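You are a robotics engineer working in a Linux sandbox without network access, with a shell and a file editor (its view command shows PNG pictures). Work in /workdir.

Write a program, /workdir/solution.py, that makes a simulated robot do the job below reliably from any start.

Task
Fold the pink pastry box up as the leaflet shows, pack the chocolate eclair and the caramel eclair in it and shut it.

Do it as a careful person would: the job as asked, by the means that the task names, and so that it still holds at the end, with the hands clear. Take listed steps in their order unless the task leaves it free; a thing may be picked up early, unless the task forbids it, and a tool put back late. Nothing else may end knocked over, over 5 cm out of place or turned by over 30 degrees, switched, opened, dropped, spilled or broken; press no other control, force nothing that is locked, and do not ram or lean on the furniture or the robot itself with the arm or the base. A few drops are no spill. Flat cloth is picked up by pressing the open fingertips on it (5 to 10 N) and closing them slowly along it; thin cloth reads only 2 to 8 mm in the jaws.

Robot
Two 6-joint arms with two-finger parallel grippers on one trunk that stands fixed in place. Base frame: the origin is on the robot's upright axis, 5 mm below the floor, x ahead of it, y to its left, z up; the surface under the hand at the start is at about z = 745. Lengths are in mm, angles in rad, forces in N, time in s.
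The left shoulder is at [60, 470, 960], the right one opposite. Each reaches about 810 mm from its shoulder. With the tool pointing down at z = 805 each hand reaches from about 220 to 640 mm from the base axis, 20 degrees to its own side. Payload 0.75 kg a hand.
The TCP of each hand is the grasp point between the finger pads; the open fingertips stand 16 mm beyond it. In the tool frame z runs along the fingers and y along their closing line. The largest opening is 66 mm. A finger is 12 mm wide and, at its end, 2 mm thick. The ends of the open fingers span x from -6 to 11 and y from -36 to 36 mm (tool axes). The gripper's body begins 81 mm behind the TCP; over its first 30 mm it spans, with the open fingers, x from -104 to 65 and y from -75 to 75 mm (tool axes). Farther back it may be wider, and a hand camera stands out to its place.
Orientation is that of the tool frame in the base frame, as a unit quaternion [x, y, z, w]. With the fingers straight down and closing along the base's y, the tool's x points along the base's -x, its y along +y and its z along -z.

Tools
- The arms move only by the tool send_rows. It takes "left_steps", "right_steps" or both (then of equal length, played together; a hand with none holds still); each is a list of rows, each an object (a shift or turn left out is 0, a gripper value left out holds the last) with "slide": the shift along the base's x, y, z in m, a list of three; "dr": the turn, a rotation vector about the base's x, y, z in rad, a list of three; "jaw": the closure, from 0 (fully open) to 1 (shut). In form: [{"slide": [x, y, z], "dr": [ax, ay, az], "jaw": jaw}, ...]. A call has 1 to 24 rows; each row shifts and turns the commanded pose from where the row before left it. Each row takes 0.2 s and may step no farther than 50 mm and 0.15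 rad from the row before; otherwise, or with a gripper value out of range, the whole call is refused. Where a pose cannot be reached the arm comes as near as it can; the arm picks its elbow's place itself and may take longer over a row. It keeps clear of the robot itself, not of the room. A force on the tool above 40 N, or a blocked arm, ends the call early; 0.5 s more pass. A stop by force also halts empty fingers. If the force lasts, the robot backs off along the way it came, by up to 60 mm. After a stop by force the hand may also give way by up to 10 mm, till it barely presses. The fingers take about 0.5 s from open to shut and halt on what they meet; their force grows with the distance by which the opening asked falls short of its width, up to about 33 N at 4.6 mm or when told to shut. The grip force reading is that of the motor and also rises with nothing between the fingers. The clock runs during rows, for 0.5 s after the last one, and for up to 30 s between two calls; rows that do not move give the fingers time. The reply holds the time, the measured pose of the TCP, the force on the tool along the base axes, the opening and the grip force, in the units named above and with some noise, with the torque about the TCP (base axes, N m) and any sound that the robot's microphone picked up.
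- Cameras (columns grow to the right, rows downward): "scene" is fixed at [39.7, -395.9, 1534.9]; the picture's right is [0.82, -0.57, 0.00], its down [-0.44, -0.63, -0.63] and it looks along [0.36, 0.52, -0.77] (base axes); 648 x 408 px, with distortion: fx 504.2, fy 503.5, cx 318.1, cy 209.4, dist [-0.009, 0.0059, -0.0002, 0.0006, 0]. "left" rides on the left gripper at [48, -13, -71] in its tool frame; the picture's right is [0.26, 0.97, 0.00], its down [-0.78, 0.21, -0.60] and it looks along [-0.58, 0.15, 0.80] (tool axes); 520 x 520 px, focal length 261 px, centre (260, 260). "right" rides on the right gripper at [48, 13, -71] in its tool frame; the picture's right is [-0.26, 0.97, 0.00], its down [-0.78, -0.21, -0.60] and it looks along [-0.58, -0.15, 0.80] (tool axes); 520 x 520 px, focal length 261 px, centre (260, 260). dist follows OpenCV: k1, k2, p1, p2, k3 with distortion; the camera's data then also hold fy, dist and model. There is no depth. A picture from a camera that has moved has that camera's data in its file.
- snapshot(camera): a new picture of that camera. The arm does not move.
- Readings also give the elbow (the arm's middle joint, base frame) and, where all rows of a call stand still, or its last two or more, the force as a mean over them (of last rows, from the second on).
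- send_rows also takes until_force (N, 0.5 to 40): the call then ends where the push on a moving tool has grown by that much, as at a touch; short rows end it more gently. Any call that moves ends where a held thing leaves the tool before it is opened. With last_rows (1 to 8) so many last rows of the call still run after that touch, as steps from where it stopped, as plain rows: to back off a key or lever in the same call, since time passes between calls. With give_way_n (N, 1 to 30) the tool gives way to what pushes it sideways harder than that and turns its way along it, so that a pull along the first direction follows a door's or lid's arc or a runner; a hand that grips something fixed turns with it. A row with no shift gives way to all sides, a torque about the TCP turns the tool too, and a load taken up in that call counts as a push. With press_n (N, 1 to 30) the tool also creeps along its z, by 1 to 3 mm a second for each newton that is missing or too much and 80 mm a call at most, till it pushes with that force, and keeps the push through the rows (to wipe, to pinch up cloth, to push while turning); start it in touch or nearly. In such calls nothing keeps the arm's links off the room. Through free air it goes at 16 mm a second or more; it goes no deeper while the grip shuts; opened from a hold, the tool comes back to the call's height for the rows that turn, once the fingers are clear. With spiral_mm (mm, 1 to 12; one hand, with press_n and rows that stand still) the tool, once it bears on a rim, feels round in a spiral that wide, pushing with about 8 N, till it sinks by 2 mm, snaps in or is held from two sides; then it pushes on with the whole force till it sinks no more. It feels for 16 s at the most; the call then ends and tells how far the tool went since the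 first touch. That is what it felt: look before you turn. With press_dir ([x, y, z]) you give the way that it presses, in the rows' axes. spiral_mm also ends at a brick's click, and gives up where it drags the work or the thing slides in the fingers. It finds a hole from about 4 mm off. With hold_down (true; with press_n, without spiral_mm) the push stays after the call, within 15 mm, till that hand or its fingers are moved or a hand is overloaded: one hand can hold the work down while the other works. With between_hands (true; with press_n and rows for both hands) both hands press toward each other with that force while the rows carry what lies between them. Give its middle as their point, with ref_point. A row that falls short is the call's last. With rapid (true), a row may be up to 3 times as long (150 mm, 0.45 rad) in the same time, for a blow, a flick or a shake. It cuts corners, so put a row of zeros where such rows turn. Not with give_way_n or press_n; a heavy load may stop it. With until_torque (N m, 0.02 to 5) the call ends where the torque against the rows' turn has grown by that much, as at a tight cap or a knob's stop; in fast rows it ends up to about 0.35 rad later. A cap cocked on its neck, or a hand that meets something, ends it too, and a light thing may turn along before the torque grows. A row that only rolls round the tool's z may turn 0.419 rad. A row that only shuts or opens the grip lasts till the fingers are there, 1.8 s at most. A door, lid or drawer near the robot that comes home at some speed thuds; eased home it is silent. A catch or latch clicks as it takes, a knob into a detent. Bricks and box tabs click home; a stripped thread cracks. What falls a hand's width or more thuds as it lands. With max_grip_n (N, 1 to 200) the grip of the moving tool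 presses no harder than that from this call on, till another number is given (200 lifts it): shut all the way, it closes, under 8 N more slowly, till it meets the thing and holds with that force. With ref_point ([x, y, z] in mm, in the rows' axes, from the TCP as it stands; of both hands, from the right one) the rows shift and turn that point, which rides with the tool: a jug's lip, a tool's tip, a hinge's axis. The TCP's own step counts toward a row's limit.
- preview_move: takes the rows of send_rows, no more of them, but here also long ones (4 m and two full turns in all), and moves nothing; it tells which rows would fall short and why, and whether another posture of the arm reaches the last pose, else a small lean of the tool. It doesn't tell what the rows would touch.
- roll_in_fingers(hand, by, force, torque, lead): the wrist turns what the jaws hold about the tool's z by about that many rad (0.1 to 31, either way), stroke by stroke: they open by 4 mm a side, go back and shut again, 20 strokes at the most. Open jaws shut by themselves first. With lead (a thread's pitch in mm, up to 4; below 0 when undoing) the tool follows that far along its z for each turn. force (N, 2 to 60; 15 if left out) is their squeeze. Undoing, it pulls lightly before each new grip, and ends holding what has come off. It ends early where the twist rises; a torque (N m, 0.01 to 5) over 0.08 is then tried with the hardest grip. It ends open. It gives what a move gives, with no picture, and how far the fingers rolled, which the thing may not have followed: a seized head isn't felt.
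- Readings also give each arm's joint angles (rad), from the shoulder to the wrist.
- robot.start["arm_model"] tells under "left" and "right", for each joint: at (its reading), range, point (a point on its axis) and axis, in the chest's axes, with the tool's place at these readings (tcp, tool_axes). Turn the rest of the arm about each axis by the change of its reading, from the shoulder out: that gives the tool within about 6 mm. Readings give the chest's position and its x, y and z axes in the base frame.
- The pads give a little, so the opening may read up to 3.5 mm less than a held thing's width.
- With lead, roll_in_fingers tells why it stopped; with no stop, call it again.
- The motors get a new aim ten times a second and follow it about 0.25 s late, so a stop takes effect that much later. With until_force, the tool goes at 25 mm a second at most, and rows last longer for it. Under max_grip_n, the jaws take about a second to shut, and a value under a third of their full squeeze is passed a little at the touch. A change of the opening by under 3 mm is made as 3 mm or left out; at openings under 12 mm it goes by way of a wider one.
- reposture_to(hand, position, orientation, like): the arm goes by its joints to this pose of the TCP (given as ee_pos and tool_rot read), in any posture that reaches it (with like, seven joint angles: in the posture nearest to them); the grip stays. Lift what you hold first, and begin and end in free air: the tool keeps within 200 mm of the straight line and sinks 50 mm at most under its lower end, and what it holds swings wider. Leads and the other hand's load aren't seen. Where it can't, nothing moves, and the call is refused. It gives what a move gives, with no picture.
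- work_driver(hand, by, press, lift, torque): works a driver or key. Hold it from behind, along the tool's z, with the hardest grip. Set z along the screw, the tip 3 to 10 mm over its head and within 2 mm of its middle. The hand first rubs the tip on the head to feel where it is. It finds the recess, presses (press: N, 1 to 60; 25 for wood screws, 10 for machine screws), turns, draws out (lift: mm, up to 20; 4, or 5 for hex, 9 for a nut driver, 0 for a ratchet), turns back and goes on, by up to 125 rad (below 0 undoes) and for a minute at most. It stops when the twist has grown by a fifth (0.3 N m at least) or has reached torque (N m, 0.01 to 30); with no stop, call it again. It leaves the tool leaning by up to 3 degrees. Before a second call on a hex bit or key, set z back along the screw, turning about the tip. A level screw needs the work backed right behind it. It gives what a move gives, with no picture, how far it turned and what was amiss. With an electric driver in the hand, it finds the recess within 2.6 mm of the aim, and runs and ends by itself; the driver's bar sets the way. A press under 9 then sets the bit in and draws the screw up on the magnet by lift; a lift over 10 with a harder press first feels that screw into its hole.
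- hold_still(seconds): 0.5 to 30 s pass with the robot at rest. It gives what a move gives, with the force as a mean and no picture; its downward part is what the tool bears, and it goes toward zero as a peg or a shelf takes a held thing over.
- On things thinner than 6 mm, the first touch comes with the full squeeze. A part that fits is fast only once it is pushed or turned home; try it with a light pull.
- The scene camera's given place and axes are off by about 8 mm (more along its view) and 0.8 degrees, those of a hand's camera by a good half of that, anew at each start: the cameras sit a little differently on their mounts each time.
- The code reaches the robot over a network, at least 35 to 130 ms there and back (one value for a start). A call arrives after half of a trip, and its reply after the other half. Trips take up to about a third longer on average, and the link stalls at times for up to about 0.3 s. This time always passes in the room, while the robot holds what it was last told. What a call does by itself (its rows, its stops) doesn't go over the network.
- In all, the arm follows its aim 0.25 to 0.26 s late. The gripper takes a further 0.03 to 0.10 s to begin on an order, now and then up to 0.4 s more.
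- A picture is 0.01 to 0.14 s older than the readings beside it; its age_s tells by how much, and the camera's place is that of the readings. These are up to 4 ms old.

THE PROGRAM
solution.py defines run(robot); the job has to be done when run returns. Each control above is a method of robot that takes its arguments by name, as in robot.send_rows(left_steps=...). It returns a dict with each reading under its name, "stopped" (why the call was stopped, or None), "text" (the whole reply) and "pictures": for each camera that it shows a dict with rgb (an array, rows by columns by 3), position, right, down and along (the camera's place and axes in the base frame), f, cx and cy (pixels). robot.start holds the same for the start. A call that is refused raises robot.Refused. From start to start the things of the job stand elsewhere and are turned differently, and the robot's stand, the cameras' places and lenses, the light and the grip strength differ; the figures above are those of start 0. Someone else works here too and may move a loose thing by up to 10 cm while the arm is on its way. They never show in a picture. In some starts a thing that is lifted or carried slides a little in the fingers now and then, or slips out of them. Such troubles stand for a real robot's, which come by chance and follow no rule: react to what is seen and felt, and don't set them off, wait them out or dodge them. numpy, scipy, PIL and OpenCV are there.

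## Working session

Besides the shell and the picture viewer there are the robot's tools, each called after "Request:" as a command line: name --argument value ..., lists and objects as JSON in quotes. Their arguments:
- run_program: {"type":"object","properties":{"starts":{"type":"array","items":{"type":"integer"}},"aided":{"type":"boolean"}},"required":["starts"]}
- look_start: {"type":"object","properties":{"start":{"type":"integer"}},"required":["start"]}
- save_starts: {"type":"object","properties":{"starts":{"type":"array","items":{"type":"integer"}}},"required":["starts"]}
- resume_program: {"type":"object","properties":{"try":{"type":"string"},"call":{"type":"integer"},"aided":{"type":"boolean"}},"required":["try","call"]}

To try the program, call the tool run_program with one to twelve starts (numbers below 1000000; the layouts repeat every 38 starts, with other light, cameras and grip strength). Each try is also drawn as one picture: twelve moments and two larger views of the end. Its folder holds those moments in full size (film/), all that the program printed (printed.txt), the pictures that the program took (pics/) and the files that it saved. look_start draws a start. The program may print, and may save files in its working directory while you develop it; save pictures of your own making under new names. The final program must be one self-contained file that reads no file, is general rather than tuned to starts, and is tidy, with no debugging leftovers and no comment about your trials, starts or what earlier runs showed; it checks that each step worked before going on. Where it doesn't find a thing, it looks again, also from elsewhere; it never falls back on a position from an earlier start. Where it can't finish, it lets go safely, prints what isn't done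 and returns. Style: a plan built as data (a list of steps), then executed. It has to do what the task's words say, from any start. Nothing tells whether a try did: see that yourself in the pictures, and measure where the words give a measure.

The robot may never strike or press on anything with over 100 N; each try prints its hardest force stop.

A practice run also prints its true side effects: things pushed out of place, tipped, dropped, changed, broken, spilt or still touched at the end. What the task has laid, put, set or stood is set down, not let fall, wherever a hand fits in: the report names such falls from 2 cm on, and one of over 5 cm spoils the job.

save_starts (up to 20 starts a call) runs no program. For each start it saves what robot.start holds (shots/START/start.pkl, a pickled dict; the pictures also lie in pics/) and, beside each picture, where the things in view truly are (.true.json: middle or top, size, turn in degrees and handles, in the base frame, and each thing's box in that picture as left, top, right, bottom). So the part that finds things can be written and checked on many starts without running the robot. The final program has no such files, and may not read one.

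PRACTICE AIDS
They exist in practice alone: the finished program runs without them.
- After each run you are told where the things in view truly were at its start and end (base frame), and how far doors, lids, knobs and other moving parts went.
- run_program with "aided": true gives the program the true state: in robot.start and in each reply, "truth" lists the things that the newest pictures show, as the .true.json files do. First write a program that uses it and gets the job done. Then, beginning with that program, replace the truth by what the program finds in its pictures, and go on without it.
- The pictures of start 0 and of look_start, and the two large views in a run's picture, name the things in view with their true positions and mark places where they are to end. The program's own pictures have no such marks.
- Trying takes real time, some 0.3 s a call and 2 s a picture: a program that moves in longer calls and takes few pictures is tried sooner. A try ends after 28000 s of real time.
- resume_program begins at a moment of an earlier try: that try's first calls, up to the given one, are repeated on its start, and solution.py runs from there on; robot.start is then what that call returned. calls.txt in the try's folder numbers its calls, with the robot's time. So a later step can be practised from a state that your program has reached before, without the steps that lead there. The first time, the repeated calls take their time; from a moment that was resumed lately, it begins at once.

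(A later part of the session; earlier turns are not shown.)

```bash
cd /workdir && cat src/d_see.py src/e_things.py
```

```text
# ---------------------------------------------------------------- pictures

PINK = 0.17


def given_pose(picture):
    return pose(picture["position"], axes_from(picture["along"], picture["right"]))


def sample(image, pixels, outside=0.0, order=1):
    return map_coordinates(image, [pixels[..., 1], pixels[..., 0]], order=order, cval=outside)


def search(score, points, place, reach, turn, step, halvings=3):
    """The best score of a thing's points as it slides and turns about a place, and where it is; from coarse to fine."""
    radius = np.sqrt((points[:, :2]**2).sum(1).mean())

    def tries(about, reach, turn, step):
        span = np.arange(-round(reach / step), round(reach / step) + 1) * step
        shifts, turns = block(span, span, (0,)), round(turn * radius / step)
        for a in np.arange(-turns, turns + 1) * step / radius:
            scores = score(apply(slid(about, 0, 0, a), points) + shifts[:, None])
            scores -= 5e-5 * (np.linalg.norm(shifts, axis=1) + radius * abs(a))
            yield scores.max(), slid(about, *shifts[scores.argmax(), :2], a)

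    best = heapq.nlargest(5, tries(place, reach, turn, step), key=lambda t: t[0])
    for fine in step / 2**np.arange(1, halvings + 1):
        best = [max(tries(T, 2 * fine, fine / radius, fine), key=lambda t: t[0]) for _, T in best]
    return max(best, key=lambda t: t[0])


class View:
    """A picture with the true pose of its camera and a mask of what the robot's own parts hide."""

    def __init__(self, picture, T, parts=()):
        self.T = T
        self.focal = vec(picture["f"], picture.get("fy", picture["f"]))
        self.centre = vec(picture["cx"], picture["cy"]) - 0.5
        rgb = np.ascontiguousarray(picture["rgb"])
        if "dist" in picture:
            rgb = cv2.undistort(rgb, np.vstack([np.c_[np.diag(self.focal), self.centre], (0, 0, 1)]), vec(*picture["dist"]))
        self.rgb = cv2.GaussianBlur(rgb.astype(np.float32), (0, 0), 0.8)
        red, green, blue = cv2.split(self.rgb)
        self.light = (red + green + blue) / 3
        self.magenta = red + blue - 2 * green
        self.pinkness = np.log((red + 15) * (blue + 15) / (green + 15)**2)
        hidden = np.zeros(red.shape, np.uint8)
        for solid, place in parts:
            points = apply(place, solid.points)
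            points = points[apply(inv(T), points)[:, 2] > 4]
            if len(points):
                cv2.fillConvexPoly(hidden, cv2.convexHull(np.clip(self.pixels(points), -3e4, 3e4).astype(np.int32)), 1)
        self.hidden = cv2.dilate(hidden, np.ones((7, 7))).astype(np.float32)
        pink = (self.pinkness > PINK) & (self.magenta > 14)
        self.votes = np.where(pink, 1, -1.0 * (self.light > 60)) * (1 - self.hidden)

    def pixels(self, points):
        local = apply(inv(self.T), points)
        return self.centre + self.focal * local[..., :2] / np.maximum(local[..., 2:], 1e-3)

    def rays(self, pixels):
        flat = (pixels - self.centre) / self.focal
        return np.concatenate([flat, np.ones_like(flat[..., :1])], -1) @ self.T[:3, :3].T

    def across(self, points, along, outward):
        """For points on edges: their pixels, the edges' outward normals there, and how moving a point shifts it along that."""
        pixels = self.pixels(points)
        normals = unit((self.pixels(points + 0.1 * along) - pixels)[:, ::-1] * (1, -1) + 1e-12)
        slopes = np.column_stack([((self.pixels(points + 0.1 * e) - pixels) * normals).sum(1) * 10 for e in np.eye(3)])
        sign = np.where((slopes * outward).sum(1, keepdims=True) < 0, -1, 1)
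        return pixels, normals * sign, slopes * sign

    def pink_edges(self, pixels, normals, reach):
        """How far along each normal the pink ends; NaN where it doesn't within reach."""
        steps = np.arange(-np.ceil(reach.max()) - 3, reach.max() + 3.1, 0.5)
        lines = pixels[:, None] + normals[:, None] * steps[:, None]
        magenta, pinkness = sample(self.magenta, lines), sample(self.pinkness, lines)
        seen = sample(self.hidden, lines, 1, 0) == 0
        drop, steps = magenta[:, 4:-8] - magenta[:, 8:-4], steps[6:-6]
        fits = ((np.maximum(pinkness[:, :-12], pinkness[:, 3:-9]) > PINK + 0.04) & seen[:, :-12] & seen[:, 12:] & (drop > 7)
                & (np.minimum(pinkness[:, 9:-3], pinkness[:, 12:]) < PINK + 0.02) & (np.abs(steps) <= reach[:, None])
                & (drop >= np.roll(drop, 1, 1)) & (drop > np.roll(drop, -1, 1)))
        best = np.where(fits, np.abs(steps) / reach[:, None] - drop / 40, 9).argmin(1)
        rows = np.arange(len(best))
        a, b, c = (drop[rows, (best + k) % len(steps)] for k in (-1, 0, 1))
        return np.where(fits[rows, best], steps[best] + 0.25 * (a - c) / np.minimum(a - 2 * b + c, -1e-6), np.nan)


def finger_mount(hand, pictures):
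    """Where a hand's camera sits on its tool, from the edges of the open fingers in its pictures."""
    view = View({**pictures[0], "rgb": np.mean([p["rgb"] for p in pictures], 0)}, inv(TIP) @ nominal_mount(hand))
    nominal = view.T
    edges = (((4.9, 34.95, 0), (13.4, 53.35, -42), (0, 1, 0.4), 14), ((-3.2, 32.9, 0), (3.2, 32.9, 0), (0, -1, 0), 6),
             ((-4.85, 32.9, 0), (-24.65, 38.4, -55), (-1, -1, 0), 14))
    points, along, outward = np.transpose([
        vec(p, unit(np.subtract(b, a)), out) * (1, side, 1)
        for side in (-1, 1) for a, b, out, count in edges for p in np.linspace(a, b, count + 2)[1:-1]], (1, 0, 2))
    normals = view.across(points, along, outward)[1]
    shifts = block(*[np.arange(-15, 15.1, 1.5)] * 3)
    tried, shade = view.pixels(points - shifts[:, None]), cv2.GaussianBlur(np.log(view.light + 15), (0, 0), 2)
    contrast = sample(shade, np.clip(tried + 4 * normals, 0, 519)) - sample(shade, np.clip(tried - 4 * normals, 0, 519))
    x = np.r_[shifts[np.clip(contrast, -1, 0.7).mean(1).argmax()], 0, 0, 0]

    def misses(x):
        view.T = pose(nominal[:3, 3] + x[:3], rot(x[3:]) @ nominal[:3, :3])
        return np.r_[((view.pixels(points) - found) * normals).sum(1) * clear, x / vec(8, 8, 8, 0.012, 0.012, 0.012)]

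    found, clear = 0, 0
    for reach in (8, 5, 3):
        misses(x)
        pixels, steps = view.pixels(points), np.arange(-reach, reach + 0.1, 0.25)
        light = sample(view.light, pixels[:, None] + normals[:, None] * steps[:, None])
        rise = light[:, 6:] - light[:, :-6]
        found = pixels + normals * steps[rise.argmax(1) + 3, None]
        clear = (rise.max(1) > 10) & (np.abs(pixels - view.centre) < 250).all(1)
        x = least_squares(misses, x, loss="cauchy", x_scale="jac").x
    misses(x)
    return TIP @ view.T


# ---------------------------------------------------------------- seeing the box

NAMES = list(PANELS)


def lineage(name):
    return [name] + lineage(PANELS[name].parent) if name else []


def edge_samples():
    """Points along both faces' rims: place, direction, outward normal, panel number, and whether the card is cut there."""
    rows = []
    for number, panel in enumerate(PANELS.values()):
        for a, b in zip(panel.outline, np.roll(panel.outline, -1, 0)):
            along, count = unit((*(b - a), 0)), int(np.linalg.norm(b - a) / 5)
            out = np.cross(along, (0, 0, 1))
            out *= np.sign(out[:2] @ (a - panel.outline.mean(0)))
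            for x, y in np.linspace(a, b, 2 * count + 1)[1::2]:
                cut = all(other.solid.distance(vec(x, y, CARD / 2) + out) > 0 for other in PANELS.values())
                if not (abs(x) < 13 and y < -100 or abs(y) < 12 and abs(x) > 190):
                    rows += [(x, y, z, *along, *out, number, cut) for z in (0, CARD)]
    rows = np.array(rows)
    return rows[:, :3], rows[:, 3:6], rows[:, 6:9], rows[:, 9].astype(int), rows[:, 10] > 0


EDGE_POINTS, EDGE_ALONG, EDGE_OUT, EDGE_PANEL, EDGE_CUT = edge_samples()


def first_hit(frames, eye, rays):
    """The number of the panel that each ray meets first, or -1."""
    depths = [np.full(len(rays), 1e8)]
    for panel, T in zip(PANELS.values(), frames):
        planes = panel.solid.planes
        rate = rays @ T[:3, :3] @ planes[:, :3].T + 1e-12
        depth = -(planes[:, :3] @ apply(inv(T), eye) + planes[:, 3]) / rate
        enter, leave = np.where(rate < 0, depth, 0).max(1), np.where(rate > 0, depth, 1e9).min(1)
        depths.append(np.where(enter < leave, enter, 1e9))
    return np.argmin(depths, 0) - 1


def visible_edges(view, frames):
    """The rim samples at which pink should end in a view: numbers, points, pixels, normals and slopes."""
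    turns, eye = frames[EDGE_PANEL, :3, :3], view.T[:3, 3]
    points, along, out = (np.einsum("nij,nj->ni", turns, v) for v in (EDGE_POINTS, EDGE_ALONG, EDGE_OUT))
    points = points + frames[EDGE_PANEL, :3, 3]
    pixels, normals, slopes = view.across(points, along, out)
    facing = ((eye - points) * turns[:, :, 2]).sum(1) * (EDGE_POINTS[:, 2] - CARD / 2) > 0
    keep = np.flatnonzero((facing | ~EDGE_CUT) & (sample(view.hidden, pixels, 1, 0) == 0))
    inside, beside, beyond = (first_hit(frames, eye, view.rays(pixels[keep] + k * normals[keep])) for k in (-1.5, 1.5, 3))
    own = EDGE_PANEL[keep]
    keep = keep[(inside == own) & ((beside < 0) & (beyond < 0) | (beside == own) & EDGE_CUT[keep])]
    return keep, points[keep], pixels[keep], normals[keep], slopes[keep]


def scan_box(views, place, angles, reach, turn):
    """The place within reach at which the most of the box falls on pink."""
    def score(points):
        votes = np.hstack([sample(view.votes, view.pixels(points), 0, 0) for view in views])
        return np.minimum(votes, 2 * votes).mean(1)

    return search(score, box_points(np.eye(4), angles)[::13], place, reach, turn, 20)[1]


class Sighting:
    """The box's place and creases, fitted to the card's edges in some views.

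    spread is how far off the place may be (x, y, turn), doubts the same in degrees for the creases that may have moved,
    and play for each camera's pose (shift, turn).
    """

    def __init__(self, views, place, angles, spread, doubts, play=(0.8, 0.004)):
        self.views, self.before, self.creases = views, (place, angles), list(doubts)
        self.prior = np.r_[spread, list(doubts.values()), np.tile(np.repeat(play, 3), len(views))]
        x = np.zeros(len(self.prior))
        for width in (1, 0.7, 0.45, 0.3, 0.18, 0.1, 0.04, 0, 0):
            self.adopt(x)
            J, misses, noise, self.samples = (np.concatenate(c) for c in zip(*(self.match(i, width) for i in range(len(views)))))
            weights = np.nan_to_num(0.3 / noise**2 / (1 + (misses / noise / 2)**2)**2)
            self.covariance = np.linalg.inv(J.T @ (J * weights[:, None]) + np.diag(self.prior**-2.0))
            x += self.covariance @ (J.T @ (weights * np.nan_to_num(misses)) - x / self.prior**2)
        self.adopt(x)
        self.matched = np.abs(misses) < 3 * noise
        self.errors = dict(zip(["x", "y", "turn"] + self.creases, np.sqrt(np.diag(self.covariance))))

    def adopt(self, x):
        place, angles = self.before
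        self.place = slid(place, *x[:3])
        self.angles = {**angles, **{name: angles.get(name, 0) + change for name, change in zip(self.creases, x[3:])}}
        self.seen_at = [self.place @ nudge(own) for own in x[3 + len(self.creases):].reshape(-1, 6)]

    def match(self, index, width):
        view, place = self.views[index], self.seen_at[index]
        frames = place @ np.array(list(folded(self.angles).values()))
        samples, points, pixels, normals, slopes = visible_edges(view, frames)
        J = np.zeros((len(samples), len(self.prior)))
        moments = np.cross(points - place[:3, 3], slopes)
        J[:, :3] = np.c_[slopes[:, :2], moments[:, 2]]
        for column, name in enumerate(self.creases, 3):
            T, moves = frames[NAMES.index(name)], np.array([name in lineage(other) for other in NAMES])[EDGE_PANEL[samples]]
            J[:, column] = np.radians(np.cross(points - apply(T, PANELS[name].pivot), slopes) @ T[:3, :3] @ PANELS[name].axis) * moves
        first = 3 + len(self.creases) + 6 * index
        J[:, first:first + 6] = np.c_[slopes @ place[:3, :3], moments @ place[:3, :3]]
        scale = np.linalg.norm(slopes, axis=1)
        loose = width * np.minimum(2.5 * np.linalg.norm(J * self.prior, axis=1), 60)
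        misses = view.pink_edges(pixels, normals, 2 + scale + loose) if len(samples) else np.zeros(0)
        return J, misses, 0.3 + 0.25 * scale + loose / 5, samples

    def share(self, *names):
        """The share of the expected edge points, of the named panels or of all, that were found in their places."""
        chosen = np.isin(EDGE_PANEL[self.samples], [NAMES.index(name) for name in names or NAMES])
        return self.matched[chosen].sum() / (chosen.sum() + 2)


# ---------------------------------------------------------------- seeing the eclairs, the tray and the table

KINDS = ("chocolate", "caramel")
ECLAIR = vec(101, 35, 25)
TRAY = vec(170, 160, 8)
TRAY_FLOOR = 4.0
CELL = 4.0


def sheet(size, step):
    """A grid of points over a rectangle."""
    return block(*(np.linspace(-s / 2, s / 2, 1 + int(np.ceil(s / step))) for s in size[:2]), (0,))


def find_eclair(views, kind, place, reach):
    """The pose of an eclair's middle, with x along it, within reach of a place at that height; or None."""
    points = sheet(ECLAIR + 20, 4)
    depth = ECLAIR[1] / 2 - np.hypot(np.maximum(np.abs(points[:, 0]) - (ECLAIR[0] - ECLAIR[1]) / 2, 0), points[:, 1])
    body, icing = np.clip((depth + 2) / 4, -1, 1), depth > 8
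    maps = []
    for view in views:
        red, green, blue = cv2.split(view.rgb)
        golden = green + 15 > 1.6 * (blue + 15)
        brown = (green < 60) & (red > 1.1 * green + 3) & (view.magenta < 32) & ~golden
        brown = cv2.morphologyEx(brown.astype(np.float32), cv2.MORPH_CLOSE, np.ones((7, 7)))
        maps.append([image * (1 - view.hidden) for image in (
            2 * np.maximum(golden, brown) - 1, (golden - brown) * (1 if kind == "caramel" else -1))])

    def score(points):
        total = 0
        for view, (shape, colour) in zip(views, maps):
            pixels = view.pixels(points)
            total += sample(shape, pixels) @ body / np.abs(body).sum() + 0.5 * sample(colour, pixels[:, icing]).mean(1)
        return total / len(views)

    best, found = search(score, points, place, reach, np.pi / 2, 12, 5)
    return found if best > 0.9 else None


def find_tray(views, place, reach):
    """The tray's pose within reach of a place on the table, from its bright rim; or None."""
    along = np.linspace(-0.42, 0.42, 14)
    rim = np.vstack([block((-0.5, 0.5), along, (0.8,)), block(along, (-0.5, 0.5), (0.8,))])
    points = np.vstack([rim * TRAY + (np.abs(rim) == 0.5) * np.sign(rim) * offset for offset in (-2, -6, 2, 6)])
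    shades = [np.where(view.hidden > 0, np.nan, np.log(view.rgb.min(2) + 20)) for view in views]

    def score(points):
        inside, outside = np.split(np.array([sample(shade, view.pixels(points), np.nan) for view, shade in zip(views, shades)]), 2, 2)
        steps = np.clip((inside - outside) / 0.2, -1, 1)
        return np.nansum(steps, (0, 2)) / np.maximum(np.isfinite(steps).sum((0, 2)), len(rim) * len(views))

    best, found = search(score, points, place, reach, np.pi / 2, 7, 4)
    return found if best > 0.55 else None


class Table:
    """A map of the table top. Only edges in its plane fall on the same cells in all views; they bound the free part."""

    CORNER = vec(120, -700)

    def __init__(self, views, height, covered):
        ground = block(np.arange(0, 720, CELL), np.arange(0, 1400, CELL), (0,)).reshape(180, 350, 3) + (*self.CORNER, height)
        slopes, pink = [], 0
        for view in views:
            pixels, ray = view.pixels(ground), ground - view.T[:3, 3]
            sharp = (sample(view.hidden, pixels, 1, 0) == 0) & ((ray**2).sum(2) < -6 * ray[..., 2] * view.focal[0])
            shade = np.where(sharp, np.log(sample(view.light, pixels) + 20), np.nan)
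            slopes.append(np.dstack(np.gradient(shade)))
            pink = pink + (sample(view.magenta, pixels) > 35)
        slope = np.ma.median(np.ma.masked_invalid(slopes), 0)
        crisp = np.linalg.norm(slope.filled(0) - cv2.GaussianBlur(slope.filled(0), (0, 0), 2), axis=2)
        apart = self.distances(np.vstack(covered))
        own = apart < 20
        edges = cv2.dilate((((crisp > 0.028) | slope.mask[..., 0]) & ~own).astype(np.uint8), np.ones((3, 3)))
        _, labels, sizes, _ = cv2.connectedComponentsWithStats(edges)
        edges *= (sizes[:, 2:4].max(1) * CELL > 60)[labels]
        free = apart < 8
        for points in covered:
            sight_lines = np.linspace(self.cells(points.mean(0)), self.cells(ground), 80, dtype=np.float32)
            free |= sample(edges, sight_lines, 0, 0).max(0) == 0
        free = distance_transform_edt(distance_transform_edt(free) < 10) <= 10
        leaflet = ~free & (distance_transform_edt((pink < 2) | (apart < 40)) * CELL < 90) & (ground[..., 0] > 380)
        self.inland = (distance_transform_edt(free) - distance_transform_edt(~free)) * CELL
        self.room = (distance_transform_edt(~leaflet) - distance_transform_edt(leaflet)) * CELL

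    def cells(self, points):
        return (points[..., :2] - self.CORNER)[..., ::-1] / CELL

    def distances(self, points):
        """Each cell's distance from the nearest of the points."""
        empty = np.ones((180, 350), bool)
        columns, rows = np.clip(self.cells(points).round().astype(int), 0, (349, 179)).T
        empty[rows, columns] = False
        return distance_transform_edt(empty) * CELL

    def inside(self, points):
        """How far points lie inside the free part of the table."""
        return sample(self.inland, self.cells(points), -99)

    def clear(self, points):
        """How far points stay from the leaflet's foot."""
        return sample(self.room, self.cells(points), 99)

    def fence(self, height):
        """Points that stand in for the leaflet, which leans away from the robot."""
        foot = np.argwhere((self.room < 0) & (self.room > -1.5 * CELL))[::5] * CELL + self.CORNER
        return np.vstack([np.c_[foot + (0.4 * up, 0), np.full(len(foot), height + up)] for up in range(0, 280, 30)])
```

```bash
cd /workdir && cat src/f_bench.py src/g_hands.py
```

```text
# ---------------------------------------------------------------- the work bench

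MIDDLE = vec(400, 80, 745)
VANTAGES = (((0, 8, 0, 150), (-35, 35, 60, 110), (-10, 45, 140, 150), (10, 35, -80, 110), (10, 25, -140, 80), (60, 15, -40, 170)),
            ((0, 12, -70, 110), (-30, 55, -100, 130), (10, 45, -150, 110), (-40, 30, 10, 90), (10, 40, 80, 90), (-25, 50, 140, 130)))
LOOKOUTS = ((0, 20, -70, 150), (0, 8, 0, 190), (-20, 45, 140, 190))


class Bench:
    """What is known about the table, the box and the robot's own errors, and the looks that keep it up to date."""

    def __init__(self, robot):
        self.robot = robot
        self.rig = Rig(robot)
        self.place = pose(MIDDLE)
        self.angles = dict.fromkeys(NAMES[1:], 0.0)
        self.scene = given_pose(robot.start["pictures"]["scene"])
        self.surveys = []
        self.shots = []
        self.doubts = {}
        self.sighting = None
        self.table = None
        self.tray = None
        self.eclairs = {}

    @property
    def height(self):
        return self.place[2, 3]

    def shoot(self, camera):
        """A picture with the readings that belong to it."""
        picture = self.robot.snapshot(camera=camera)["pictures"][camera]
        return camera, picture, {hand: (self.rig.joints(hand), self.rig.gap(hand)) for hand in HANDS}

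    def develop(self, shot):
        camera, picture, readings = shot
        parts = [(STAND, np.eye(4))]
        for hand, (q, gap) in readings.items():
            own = hand_parts(hand, self.rig.arms[hand].tip(q), gap)
            parts += own[:2] if hand == camera else own + limb_parts(hand, q)
        return View(picture, self.rig.arms[camera].camera(readings[camera][0]) if camera in HANDS else self.scene, parts)

    def view(self, camera):
        return self.develop(self.shoot(camera))

    def obstacles(self, hand):
        other = OTHER[hand]
        points = [box_points(self.place, self.angles), points_of(hand_parts(other, self.rig.goal(other), self.rig.gap(other)))]
        points += [apply(T, sheet(ECLAIR, 12) + (0, 0, ECLAIR[2] / 2)) for T in self.eclairs.values()]
        if self.table:
            points += [self.table.fence(self.height), apply(self.tray, sheet(TRAY, 20) + (0, 0, TRAY[2]))]
        return np.vstack(points)

    def travel(self, hand, T, gap=OPEN, later=()):
        self.rig.travel(hand, self.rig.posture(hand, T, later), gap, self.obstacles(hand), self.height)

    def peer(self, hand, target, turn, tilt, roll, distance):
        """Points a hand's camera at a target between the open fingers, from farther back or above where it has to."""
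        heading, arm, obstacles = heading_to(hand, target), self.rig.arms[hand], self.obstacles(hand)
        for back in range(0, 300, 20):
            for lean in (tilt, tilt / 2):
                R = rolled_tool(heading + turn * SIDE[hand], lean, roll * SIDE[hand])
                sight = R @ unit(TIP[:3, 3] - arm.mount[:3, 3] + (20, 0, 0))
                tip = target - distance * sight - back * vec(cos(heading), sin(heading), -0.3)
                T = pose(tip, rot(0.7 * np.cross(sight, unit(target - tip))) @ R)
                if any(q[2] < 2.6 and self.rig.clearance(hand, q, OPEN, obstacles, self.height) > 25 for q in arm.postures(T, 0.1)):
                    self.travel(hand, T)
                    return True
        return False

    def sight_blank(self, view, reach, turn):
        """The flat blank as one camera sees it, or None."""
        play = (15, 0.012 if view.T is self.scene else 0.06)
        sighting = Sighting([view], scan_box([view], self.place, {}, reach, turn), {}, (1e-3, 1e-3, 1e-5), {}, play)
        return sighting if sighting.share() > 0.75 and sighting.matched.sum() > 60 else None

    def find_blank(self):
        for target in MIDDLE + vec((0, 0, 0), (0, 170, 0), (0, -170, 0)):
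            for hand in sorted(HANDS, key=lambda hand: self.rig.tip(hand)[1, 3] * SIDE[hand]):
                self.stand_by(hand, target)
            found = [s for s in (self.sight_blank(self.view(camera), 300, np.pi) for camera in ("scene", *HANDS)) if s]
            if found:
                seen = max(found, key=lambda s: s.matched.sum()).seen_at[0]
                self.place = pose((*seen[:2, 3], self.height), rot_z(yaw_of(seen)))
                return
        raise Failure("the flat box is not to be seen")

    def stand_by(self, hand, target=MIDDLE):
        tip = vec(320, 40 + 250 * SIDE[hand], 990)
        self.travel(hand, pose(tip, axes_from(target - tip - (0, 0, 500), shoulder(hand) - tip)))

    def survey(self, vantages):
        """Shows the flat blank to both hands' cameras from several sides, and calibrates the arms and cameras by it."""
        shots = []
        for hand in HANDS:
            own = [self.shoot(hand) for vantage in vantages if self.peer(hand, apply(self.place, (0, 45, 0)), *vantage)]
            self.stand_by(hand)
            shots += own + [self.shoot(hand)]
            if not self.surveys:
                self.rig.arms[hand].mount = finger_mount(hand, [picture for _, picture, _ in own])
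        shots.append(self.shoot("scene"))
        self.calibrate(self.measure(shots))
        survey = self.calibrate(self.measure(shots))
        if any(sum(record[0] == hand for record in survey[1]) < 3 for hand in HANDS):
            raise Failure("the views of the flat box disagree")
        self.surveys.append(survey)
        self.shots = shots

    def measure(self, shots):
        """For each shot that shows the blank: the camera, the readings, the blank's pose in that camera and its weight."""
        records = []
        for shot in shots:
            view = self.develop(shot)
            sighting = self.sight_blank(view, 60, 0.16)
            if sighting:
                doubt = sighting.covariance[3:, 3:] + np.diag(np.repeat((0.3, 0.0015), 3)**2)
                records.append((shot[0], shot[2], inv(view.T) @ sighting.seen_at[0], np.linalg.cholesky(np.linalg.inv(doubt)).T))
        return records

    def calibrate(self, records):
        """Fits the joints' offsets, the arms' footing and the blank's places to all surveys so far."""
        surveys = self.surveys + [(self.place, [record for record in records if record[0] in HANDS])]
        limits = np.tile(vec(0.02, 0.008, 0.008, 0.04, 0.025, 0.025, 3, 3, 3, 0.008, 0.008, 0.008), 2)

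        def misses(x):
            for arm, own in zip(self.rig.arms.values(), x[:24].reshape(2, 12)):
                arm.offsets, arm.base = own[:6], pose(shoulder(arm.hand)) @ nudge(own[6:]) @ pose(-shoulder(arm.hand))
            out = [x[:24] / limits]
            for (place, seen), shift in zip(surveys, x[25:].reshape(-1, 3)):
                self.place = slid(pose((*place[:2, 3], x[24]), place[:3, :3]), *shift)
                out += [weight @ difference(inv(self.rig.arms[hand].camera(readings[hand][0]) @ M) @ self.place, np.eye(4))
                        for hand, readings, M, weight in seen]
            return np.concatenate(out)

        start = np.r_[np.zeros(24), self.height, np.zeros(3 * len(surveys))]
        fit = least_squares(misses, least_squares(misses, start, x_scale="jac").x, loss="soft_l1", x_scale="jac", max_nfev=25)
        errors = np.linalg.norm(misses(fit.x)[24:].reshape(-1, 6), axis=1)
        for camera, _, M, _ in records:
            if camera == "scene":
                self.scene = self.place @ inv(M)
        return self.place, [record for error, record in zip(errors[::-1], surveys[-1][1][::-1]) if error < 6]

    def expect(self, doubt, angles):
        """Takes note of where creases should have come to rest, give or take so many degrees."""
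        self.angles.update(angles)
        self.doubts.update(dict.fromkeys(angles, doubt))

    def glance(self, spread=4):
        """Updates the box's place and creases from what the cameras see now; tells whether they saw it well."""
        views = [self.view(camera) for camera in (*HANDS, "scene")]
        seen = Sighting(views, self.place, self.angles, (spread, spread, spread / 100), self.doubts)
        if seen.share() < 0.75:
            moved = Sighting(views, scan_box(views, self.place, self.angles, 120, 0.7), self.angles, (6, 6, 0.06), self.doubts)
            seen = max(seen, moved, key=Sighting.share)
        if seen.share() < 0.55 or max(seen.errors["x"], seen.errors["y"], 100 * seen.errors["turn"]) > 1.5:
            return False
        self.sighting, self.place, self.angles = seen, seen.place, seen.angles
        self.doubts = {name: np.hypot(seen.errors[name], 4) for name in self.doubts}
        return True

    def look(self, *hands, spread=4, anew=False):
        """Looks at the box from where the hands are and then, or at once if anew, from vantages of the named hands."""
        if not anew and self.glance(spread):
            return
        for vantage in LOOKOUTS:
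            for hand in hands:
                self.peer(hand, apply(self.place, (0, 20, 40)), *vantage)
            if self.glance(spread):
                return
            self.doubts = {name: max(doubt, 20) for name, doubt in self.doubts.items()}
        raise Failure("the box does not look as it should")

    def look_at_tray(self):
        """Finds the tray from above, about where it was last seen."""
        for reach, roll in ((50, 0), (50, -60), (120, -60), (120, 0), (50, 60)):
            self.peer(RIGHT, self.tray[:3, 3], 0, 10, roll, 230)
            self.shots.append(self.shoot(RIGHT))
            view, before = self.develop(self.shots[-1]), self.tray
            found = find_tray([view], before, reach)
            if found is not None:
                self.tray = found
                if np.linalg.norm(difference(found, before)[:3]) < 25:
                    seen = {kind: find_eclair([view], kind, found @ pose((0, 0, TRAY_FLOOR + ECLAIR[2] / 2)), 60) for kind in KINDS}
                    self.eclairs = {kind: T for kind, T in seen.items() if T is not None}
                    return
        raise Failure("the tray is not to be seen")

    def locate_eclair(self, kind):
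        """Looks for an eclair all over the table."""
        middle = pose((430, -150, self.height + TRAY_FLOOR + ECLAIR[2] / 2))
        for aside in ((0, 0, 0), (-60, -180, 0), (60, 150, 0), (-120, 0, 0), (120, -100, 0)):
            self.peer(RIGHT, middle[:3, 3] + aside, 0, 8, 0, 240)
            self.shots += [self.shoot(RIGHT), self.shoot("scene")]
            for shot in self.shots[-2:]:
                found = find_eclair([self.develop(shot)], kind, middle, 300)
                if found is not None:
                    return found
        raise Failure(f"the {kind} eclair is not to be seen")

    def map_table(self):
        """Finds the tray under the eclairs, the table's edges and the leaflet."""
        self.tray = pose((*self.locate_eclair("caramel")[:2, 3], self.height))
        self.look_at_tray()
        for target, roll in (((420, -250), -90), ((330, -380), 0), ((480, -380), -90)):
            if self.peer(RIGHT, vec(*target, self.height), 0, 10, roll, 230):
                self.shots.append(self.shoot(RIGHT))
        self.table = Table((self.develop(shot) for shot in self.shots), self.height,
                           [box_points(self.place, {}), apply(self.tray, sheet(TRAY, 8))])


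# ---------------------------------------------------------------- holding and carrying

UP = vec(0, 0, 1)
FRONTWARD = vec(0, -1, 0)
LID_HELD = -10


def at(p, R, gap=None, force=(0, 0, 0)):
    return Key(pose(p, R), gap, force)


def finger_at(p, R, toward, gap, force=(0, 0, 0)):
    """The key that puts at p the one fingertip that lies toward a direction."""
    return at(p - R[:, 1] * np.sign(R[:, 1] @ toward) * gap / 2, R, gap, force)


def inward(hand, tilt, camera_side):
    """Tool axes that lean from a hand's own side toward the middle of the box."""
    return tool(90 - 90 * SIDE[hand], tilt, camera_side)


def resting_on(x, y, z, R):
    """The pose at which the shut fingers just touch a level face."""
    return pose((x, y, z - points_of(hand_parts(LEFT, pose(R=R), 0)[:2])[:, 2].min()), R)


def touching(name, angles, spot, R, gap=0, finger=0):
    """The pose at which a finger (-1 or 1; 0 for both) touches a panel's outer face near a spot of the flat blank."""
    frame, panel = folded(angles)[name], PANELS[name]
    start, card = apply(frame, (*spot, 0)) - R[:, 1] * finger * gap / 2, apply(frame, panel.points - UP * CARD / 2)
    near, far = -3, 40
    for _ in range(9):
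        middle = (near + far) / 2
        parts = [part for part, side in zip(hand_parts(LEFT, pose(start - frame[:3, 2] * middle, R), gap), (-1, 1)) if side != -finger]
        points = np.minimum(apply(inv(frame), points_of(parts)), (np.inf, np.inf, CARD / 2))
        near, far = (middle, far) if min(distance_to(parts, card).min(), panel.solid.distance(points).min()) < 0 else (near, middle)
    return pose(start - frame[:3, 2] * far, R)


class Hands(Bench):
    """Moves given in the box frame, and the ways in which one hand steadies the box for the other."""

    def __init__(self, robot):
        super().__init__(robot)
        self.holding = dict.fromkeys(HANDS)

    def frame(self, name, **angles):
        return folded({**self.angles, **angles})[name]

    def here(self, hand):
        return inv(self.place) @ self.rig.goal(hand)

    def reach(self, hand, T, gap=OPEN, later=()):
        """Takes a hand to a pose by a clear way, in a posture that suits the keys that come later."""
        self.travel(hand, self.place @ T, gap, [self.place @ key.T for key in later])

    def together(self, tracks, speed=60, rows=1):
        self.rig.trace({hand: [Key(self.place @ key.T, key.gap, self.place[:3, :3] @ key.force) for key in keys]
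                        for hand, keys in tracks.items()}, speed, rows)

    def go(self, hand, *keys, speed=60, rows=1):
        """Moves one hand. If the other one pins the box down, it braces against this one's push."""
        tracks, other = {hand: keys}, OTHER[hand]
        if self.holding[other] == "down":
            tracks[other] = [Key(self.here(other), None, (-0.6 * key.force[0], -0.6 * key.force[1], self.rig.force[other][2])) for key in keys]
        self.together(tracks, speed, rows)

    def shift(self, hand, by=(0, 0, 0), gap=None, force=(0, 0, 0), speed=60, rows=1):
        self.go(hand, Key(pose(by) @ self.here(hand), gap, force), speed=speed, rows=rows)

    def draw_back(self, hand, by):
        self.shift(hand, -by * self.here(hand)[:3, 2], speed=80)

    def sinking(self, hand):
        """How much higher the fingertips rest than they were told to."""
        return self.rig.tip(hand)[2, 3] - self.rig.goal(hand)[2, 3]

    def check_grip(self, hand, what, plies=1):
        self.rig.wait(0.4)
        if not 2.6 * plies - 1.9 < self.rig.gap(hand) < 3 * plies + 5:
            raise Failure(f"the {hand} hand has no hold of the {what} (opening {self.rig.gap(hand):.1f})")

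    def pin_down(self, hand, x, y, R, newtons=16):
        self.let_go(hand)
        T = resting_on(x, y, CARD, R)
        self.reach(hand, pose(15 * UP) @ T, 0)
        self.go(hand, Key(T), Key(T, None, -newtons * UP), speed=40)
        self.holding[hand] = "down"

    def hold_front(self, hand, aside):
        """Pinches the upright front wall from above and leans on it."""
        if self.holding[hand] != "front":
            self.let_go(hand)
            lean = rot((np.radians(90 - self.angles["front"]), 0, 0))
            T = pose(apply(self.frame("front"), (-SIDE[hand] * aside, -82, CARD / 2)), lean @ inward(hand, 45, UP))
            self.reach(hand, pose(45 * lean[:, 2]) @ T, 24, [Key(T)])
            self.go(hand, Key(T), Key(T, 0))
            self.holding[hand] = "front"
            self.check_grip(hand, "front wall")
            self.go(hand, at((-SIDE[hand] * aside, -51.5, 32), inward(hand, 45, UP)))
            self.shift(hand, force=-7 * UP, rows=2)

    def lid_grip(self, hand, x, before=CARD, behind=0.0, force=0, **angles):
        """The key of a hand that reaches round the lid from its side, its fingertips so far before and behind the outer face."""
        s = -SIDE[hand]
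        T = self.frame("lid", **angles) @ pose((s * x, 163, (before - behind) / 2), axes_from((-s * sin(68), -cos(68), 0), (0, 1, 0)))
        return Key(T, before + behind if before > CARD else 0, (-s * force, 0, 0))

    def hold_lid(self, hand):
        """Pinches the upright lid from the side. A wing that is folded up already is squeezed flat onto the lid."""
        if self.holding[hand] in ("lid", "wing"):
            return
        self.let_go(hand)
        if self.angles[hand + " wing"] < 45:
            self.reach(hand, self.lid_grip(hand, 135).T, 40, [self.lid_grip(hand, 50)])
            self.go(hand, Key(self.lid_grip(hand, 50).T), self.lid_grip(hand, 50))
            self.holding[hand] = "lid"
            self.check_grip(hand, "lid")
        else:
            def pushing(angle, force):
                x = 73.5 + 33 * cos(angle) + 1.5 * sin(angle)
                return self.lid_grip(hand, x, 1.5 + 33 * sin(angle) - 1.5 * cos(angle), np.interp(x, (45, 60), (2, 13)), force)

            self.reach(hand, self.lid_grip(hand, 115, 38, 10).T, 48, [self.lid_grip(hand, 41), self.lid_grip(hand, 41, lid=5)])
            self.go(hand, self.lid_grip(hand, 95, 36, 13))
            self.holding[hand] = "wing"
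            self.go(hand, *(pushing(angle, 3) for angle in range(70, 131, 15)), pushing(145, 2), pushing(160, 0), self.lid_grip(hand, 41), speed=40)
            self.expect(4, {hand + " wing": 172})
            self.check_grip(hand, "folded wing", 2)
        self.go(hand, Key(self.frame("lid", lid=LID_HELD) @ inv(self.frame("lid")) @ self.here(hand), None, -2 * UP))
        self.expect(6, {"lid": LID_HELD})

    def let_go(self, hand):
        held, self.holding[hand] = self.holding[hand], None
        T = self.here(hand)
        if held == "down":
            self.go(hand, Key(T), Key(pose(25 * UP) @ T))
        elif held == "front":
            self.go(hand, Key(T), Key(T, 24))
            self.shift(hand, 45 * UP)
            self.doubts["front"] = 12
        elif held == "lid":
            self.shift(hand, gap=32)
            self.go(hand, Key(self.lid_grip(hand, 135).T))
        elif held == "wing":
            self.go(hand, *(self.lid_grip(hand, *station) for station in ((43, 15, 3), (48, 32, 5), (55, 54, 12), (110, 54, 12))), speed=50)
            self.expect(12, {hand + " wing": 100})

    def carry(self, hand, place):
        """Slides the box by what the hand holds of it."""
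        T, force = self.here(hand), self.rig.force[hand]
        if np.abs(difference(place, self.place) * WEIGHTS).max() > 6:
            self.go(hand, Key(T))
            self.place = place
            self.go(hand, Key(T), Key(T, None, force), speed=50)

    def withdraw(self):
        """Lets go of everything and takes both hands out of the box's way."""
        for hand in sorted(HANDS, key=lambda hand: bool(self.holding[hand])):
            if not self.holding[hand]:
                self.shift(hand, gap=max(self.rig.gap(hand), 24) if self.rig.gap(hand) > 1 else None)
                self.shift(hand, 25 * UP - 45 * self.here(hand)[:3, 2], speed=50)
            self.let_go(hand)
        for hand in HANDS:
            self.rig.grip(hand, self.rig.opening[hand], 200)
            self.stand_by(hand)
```

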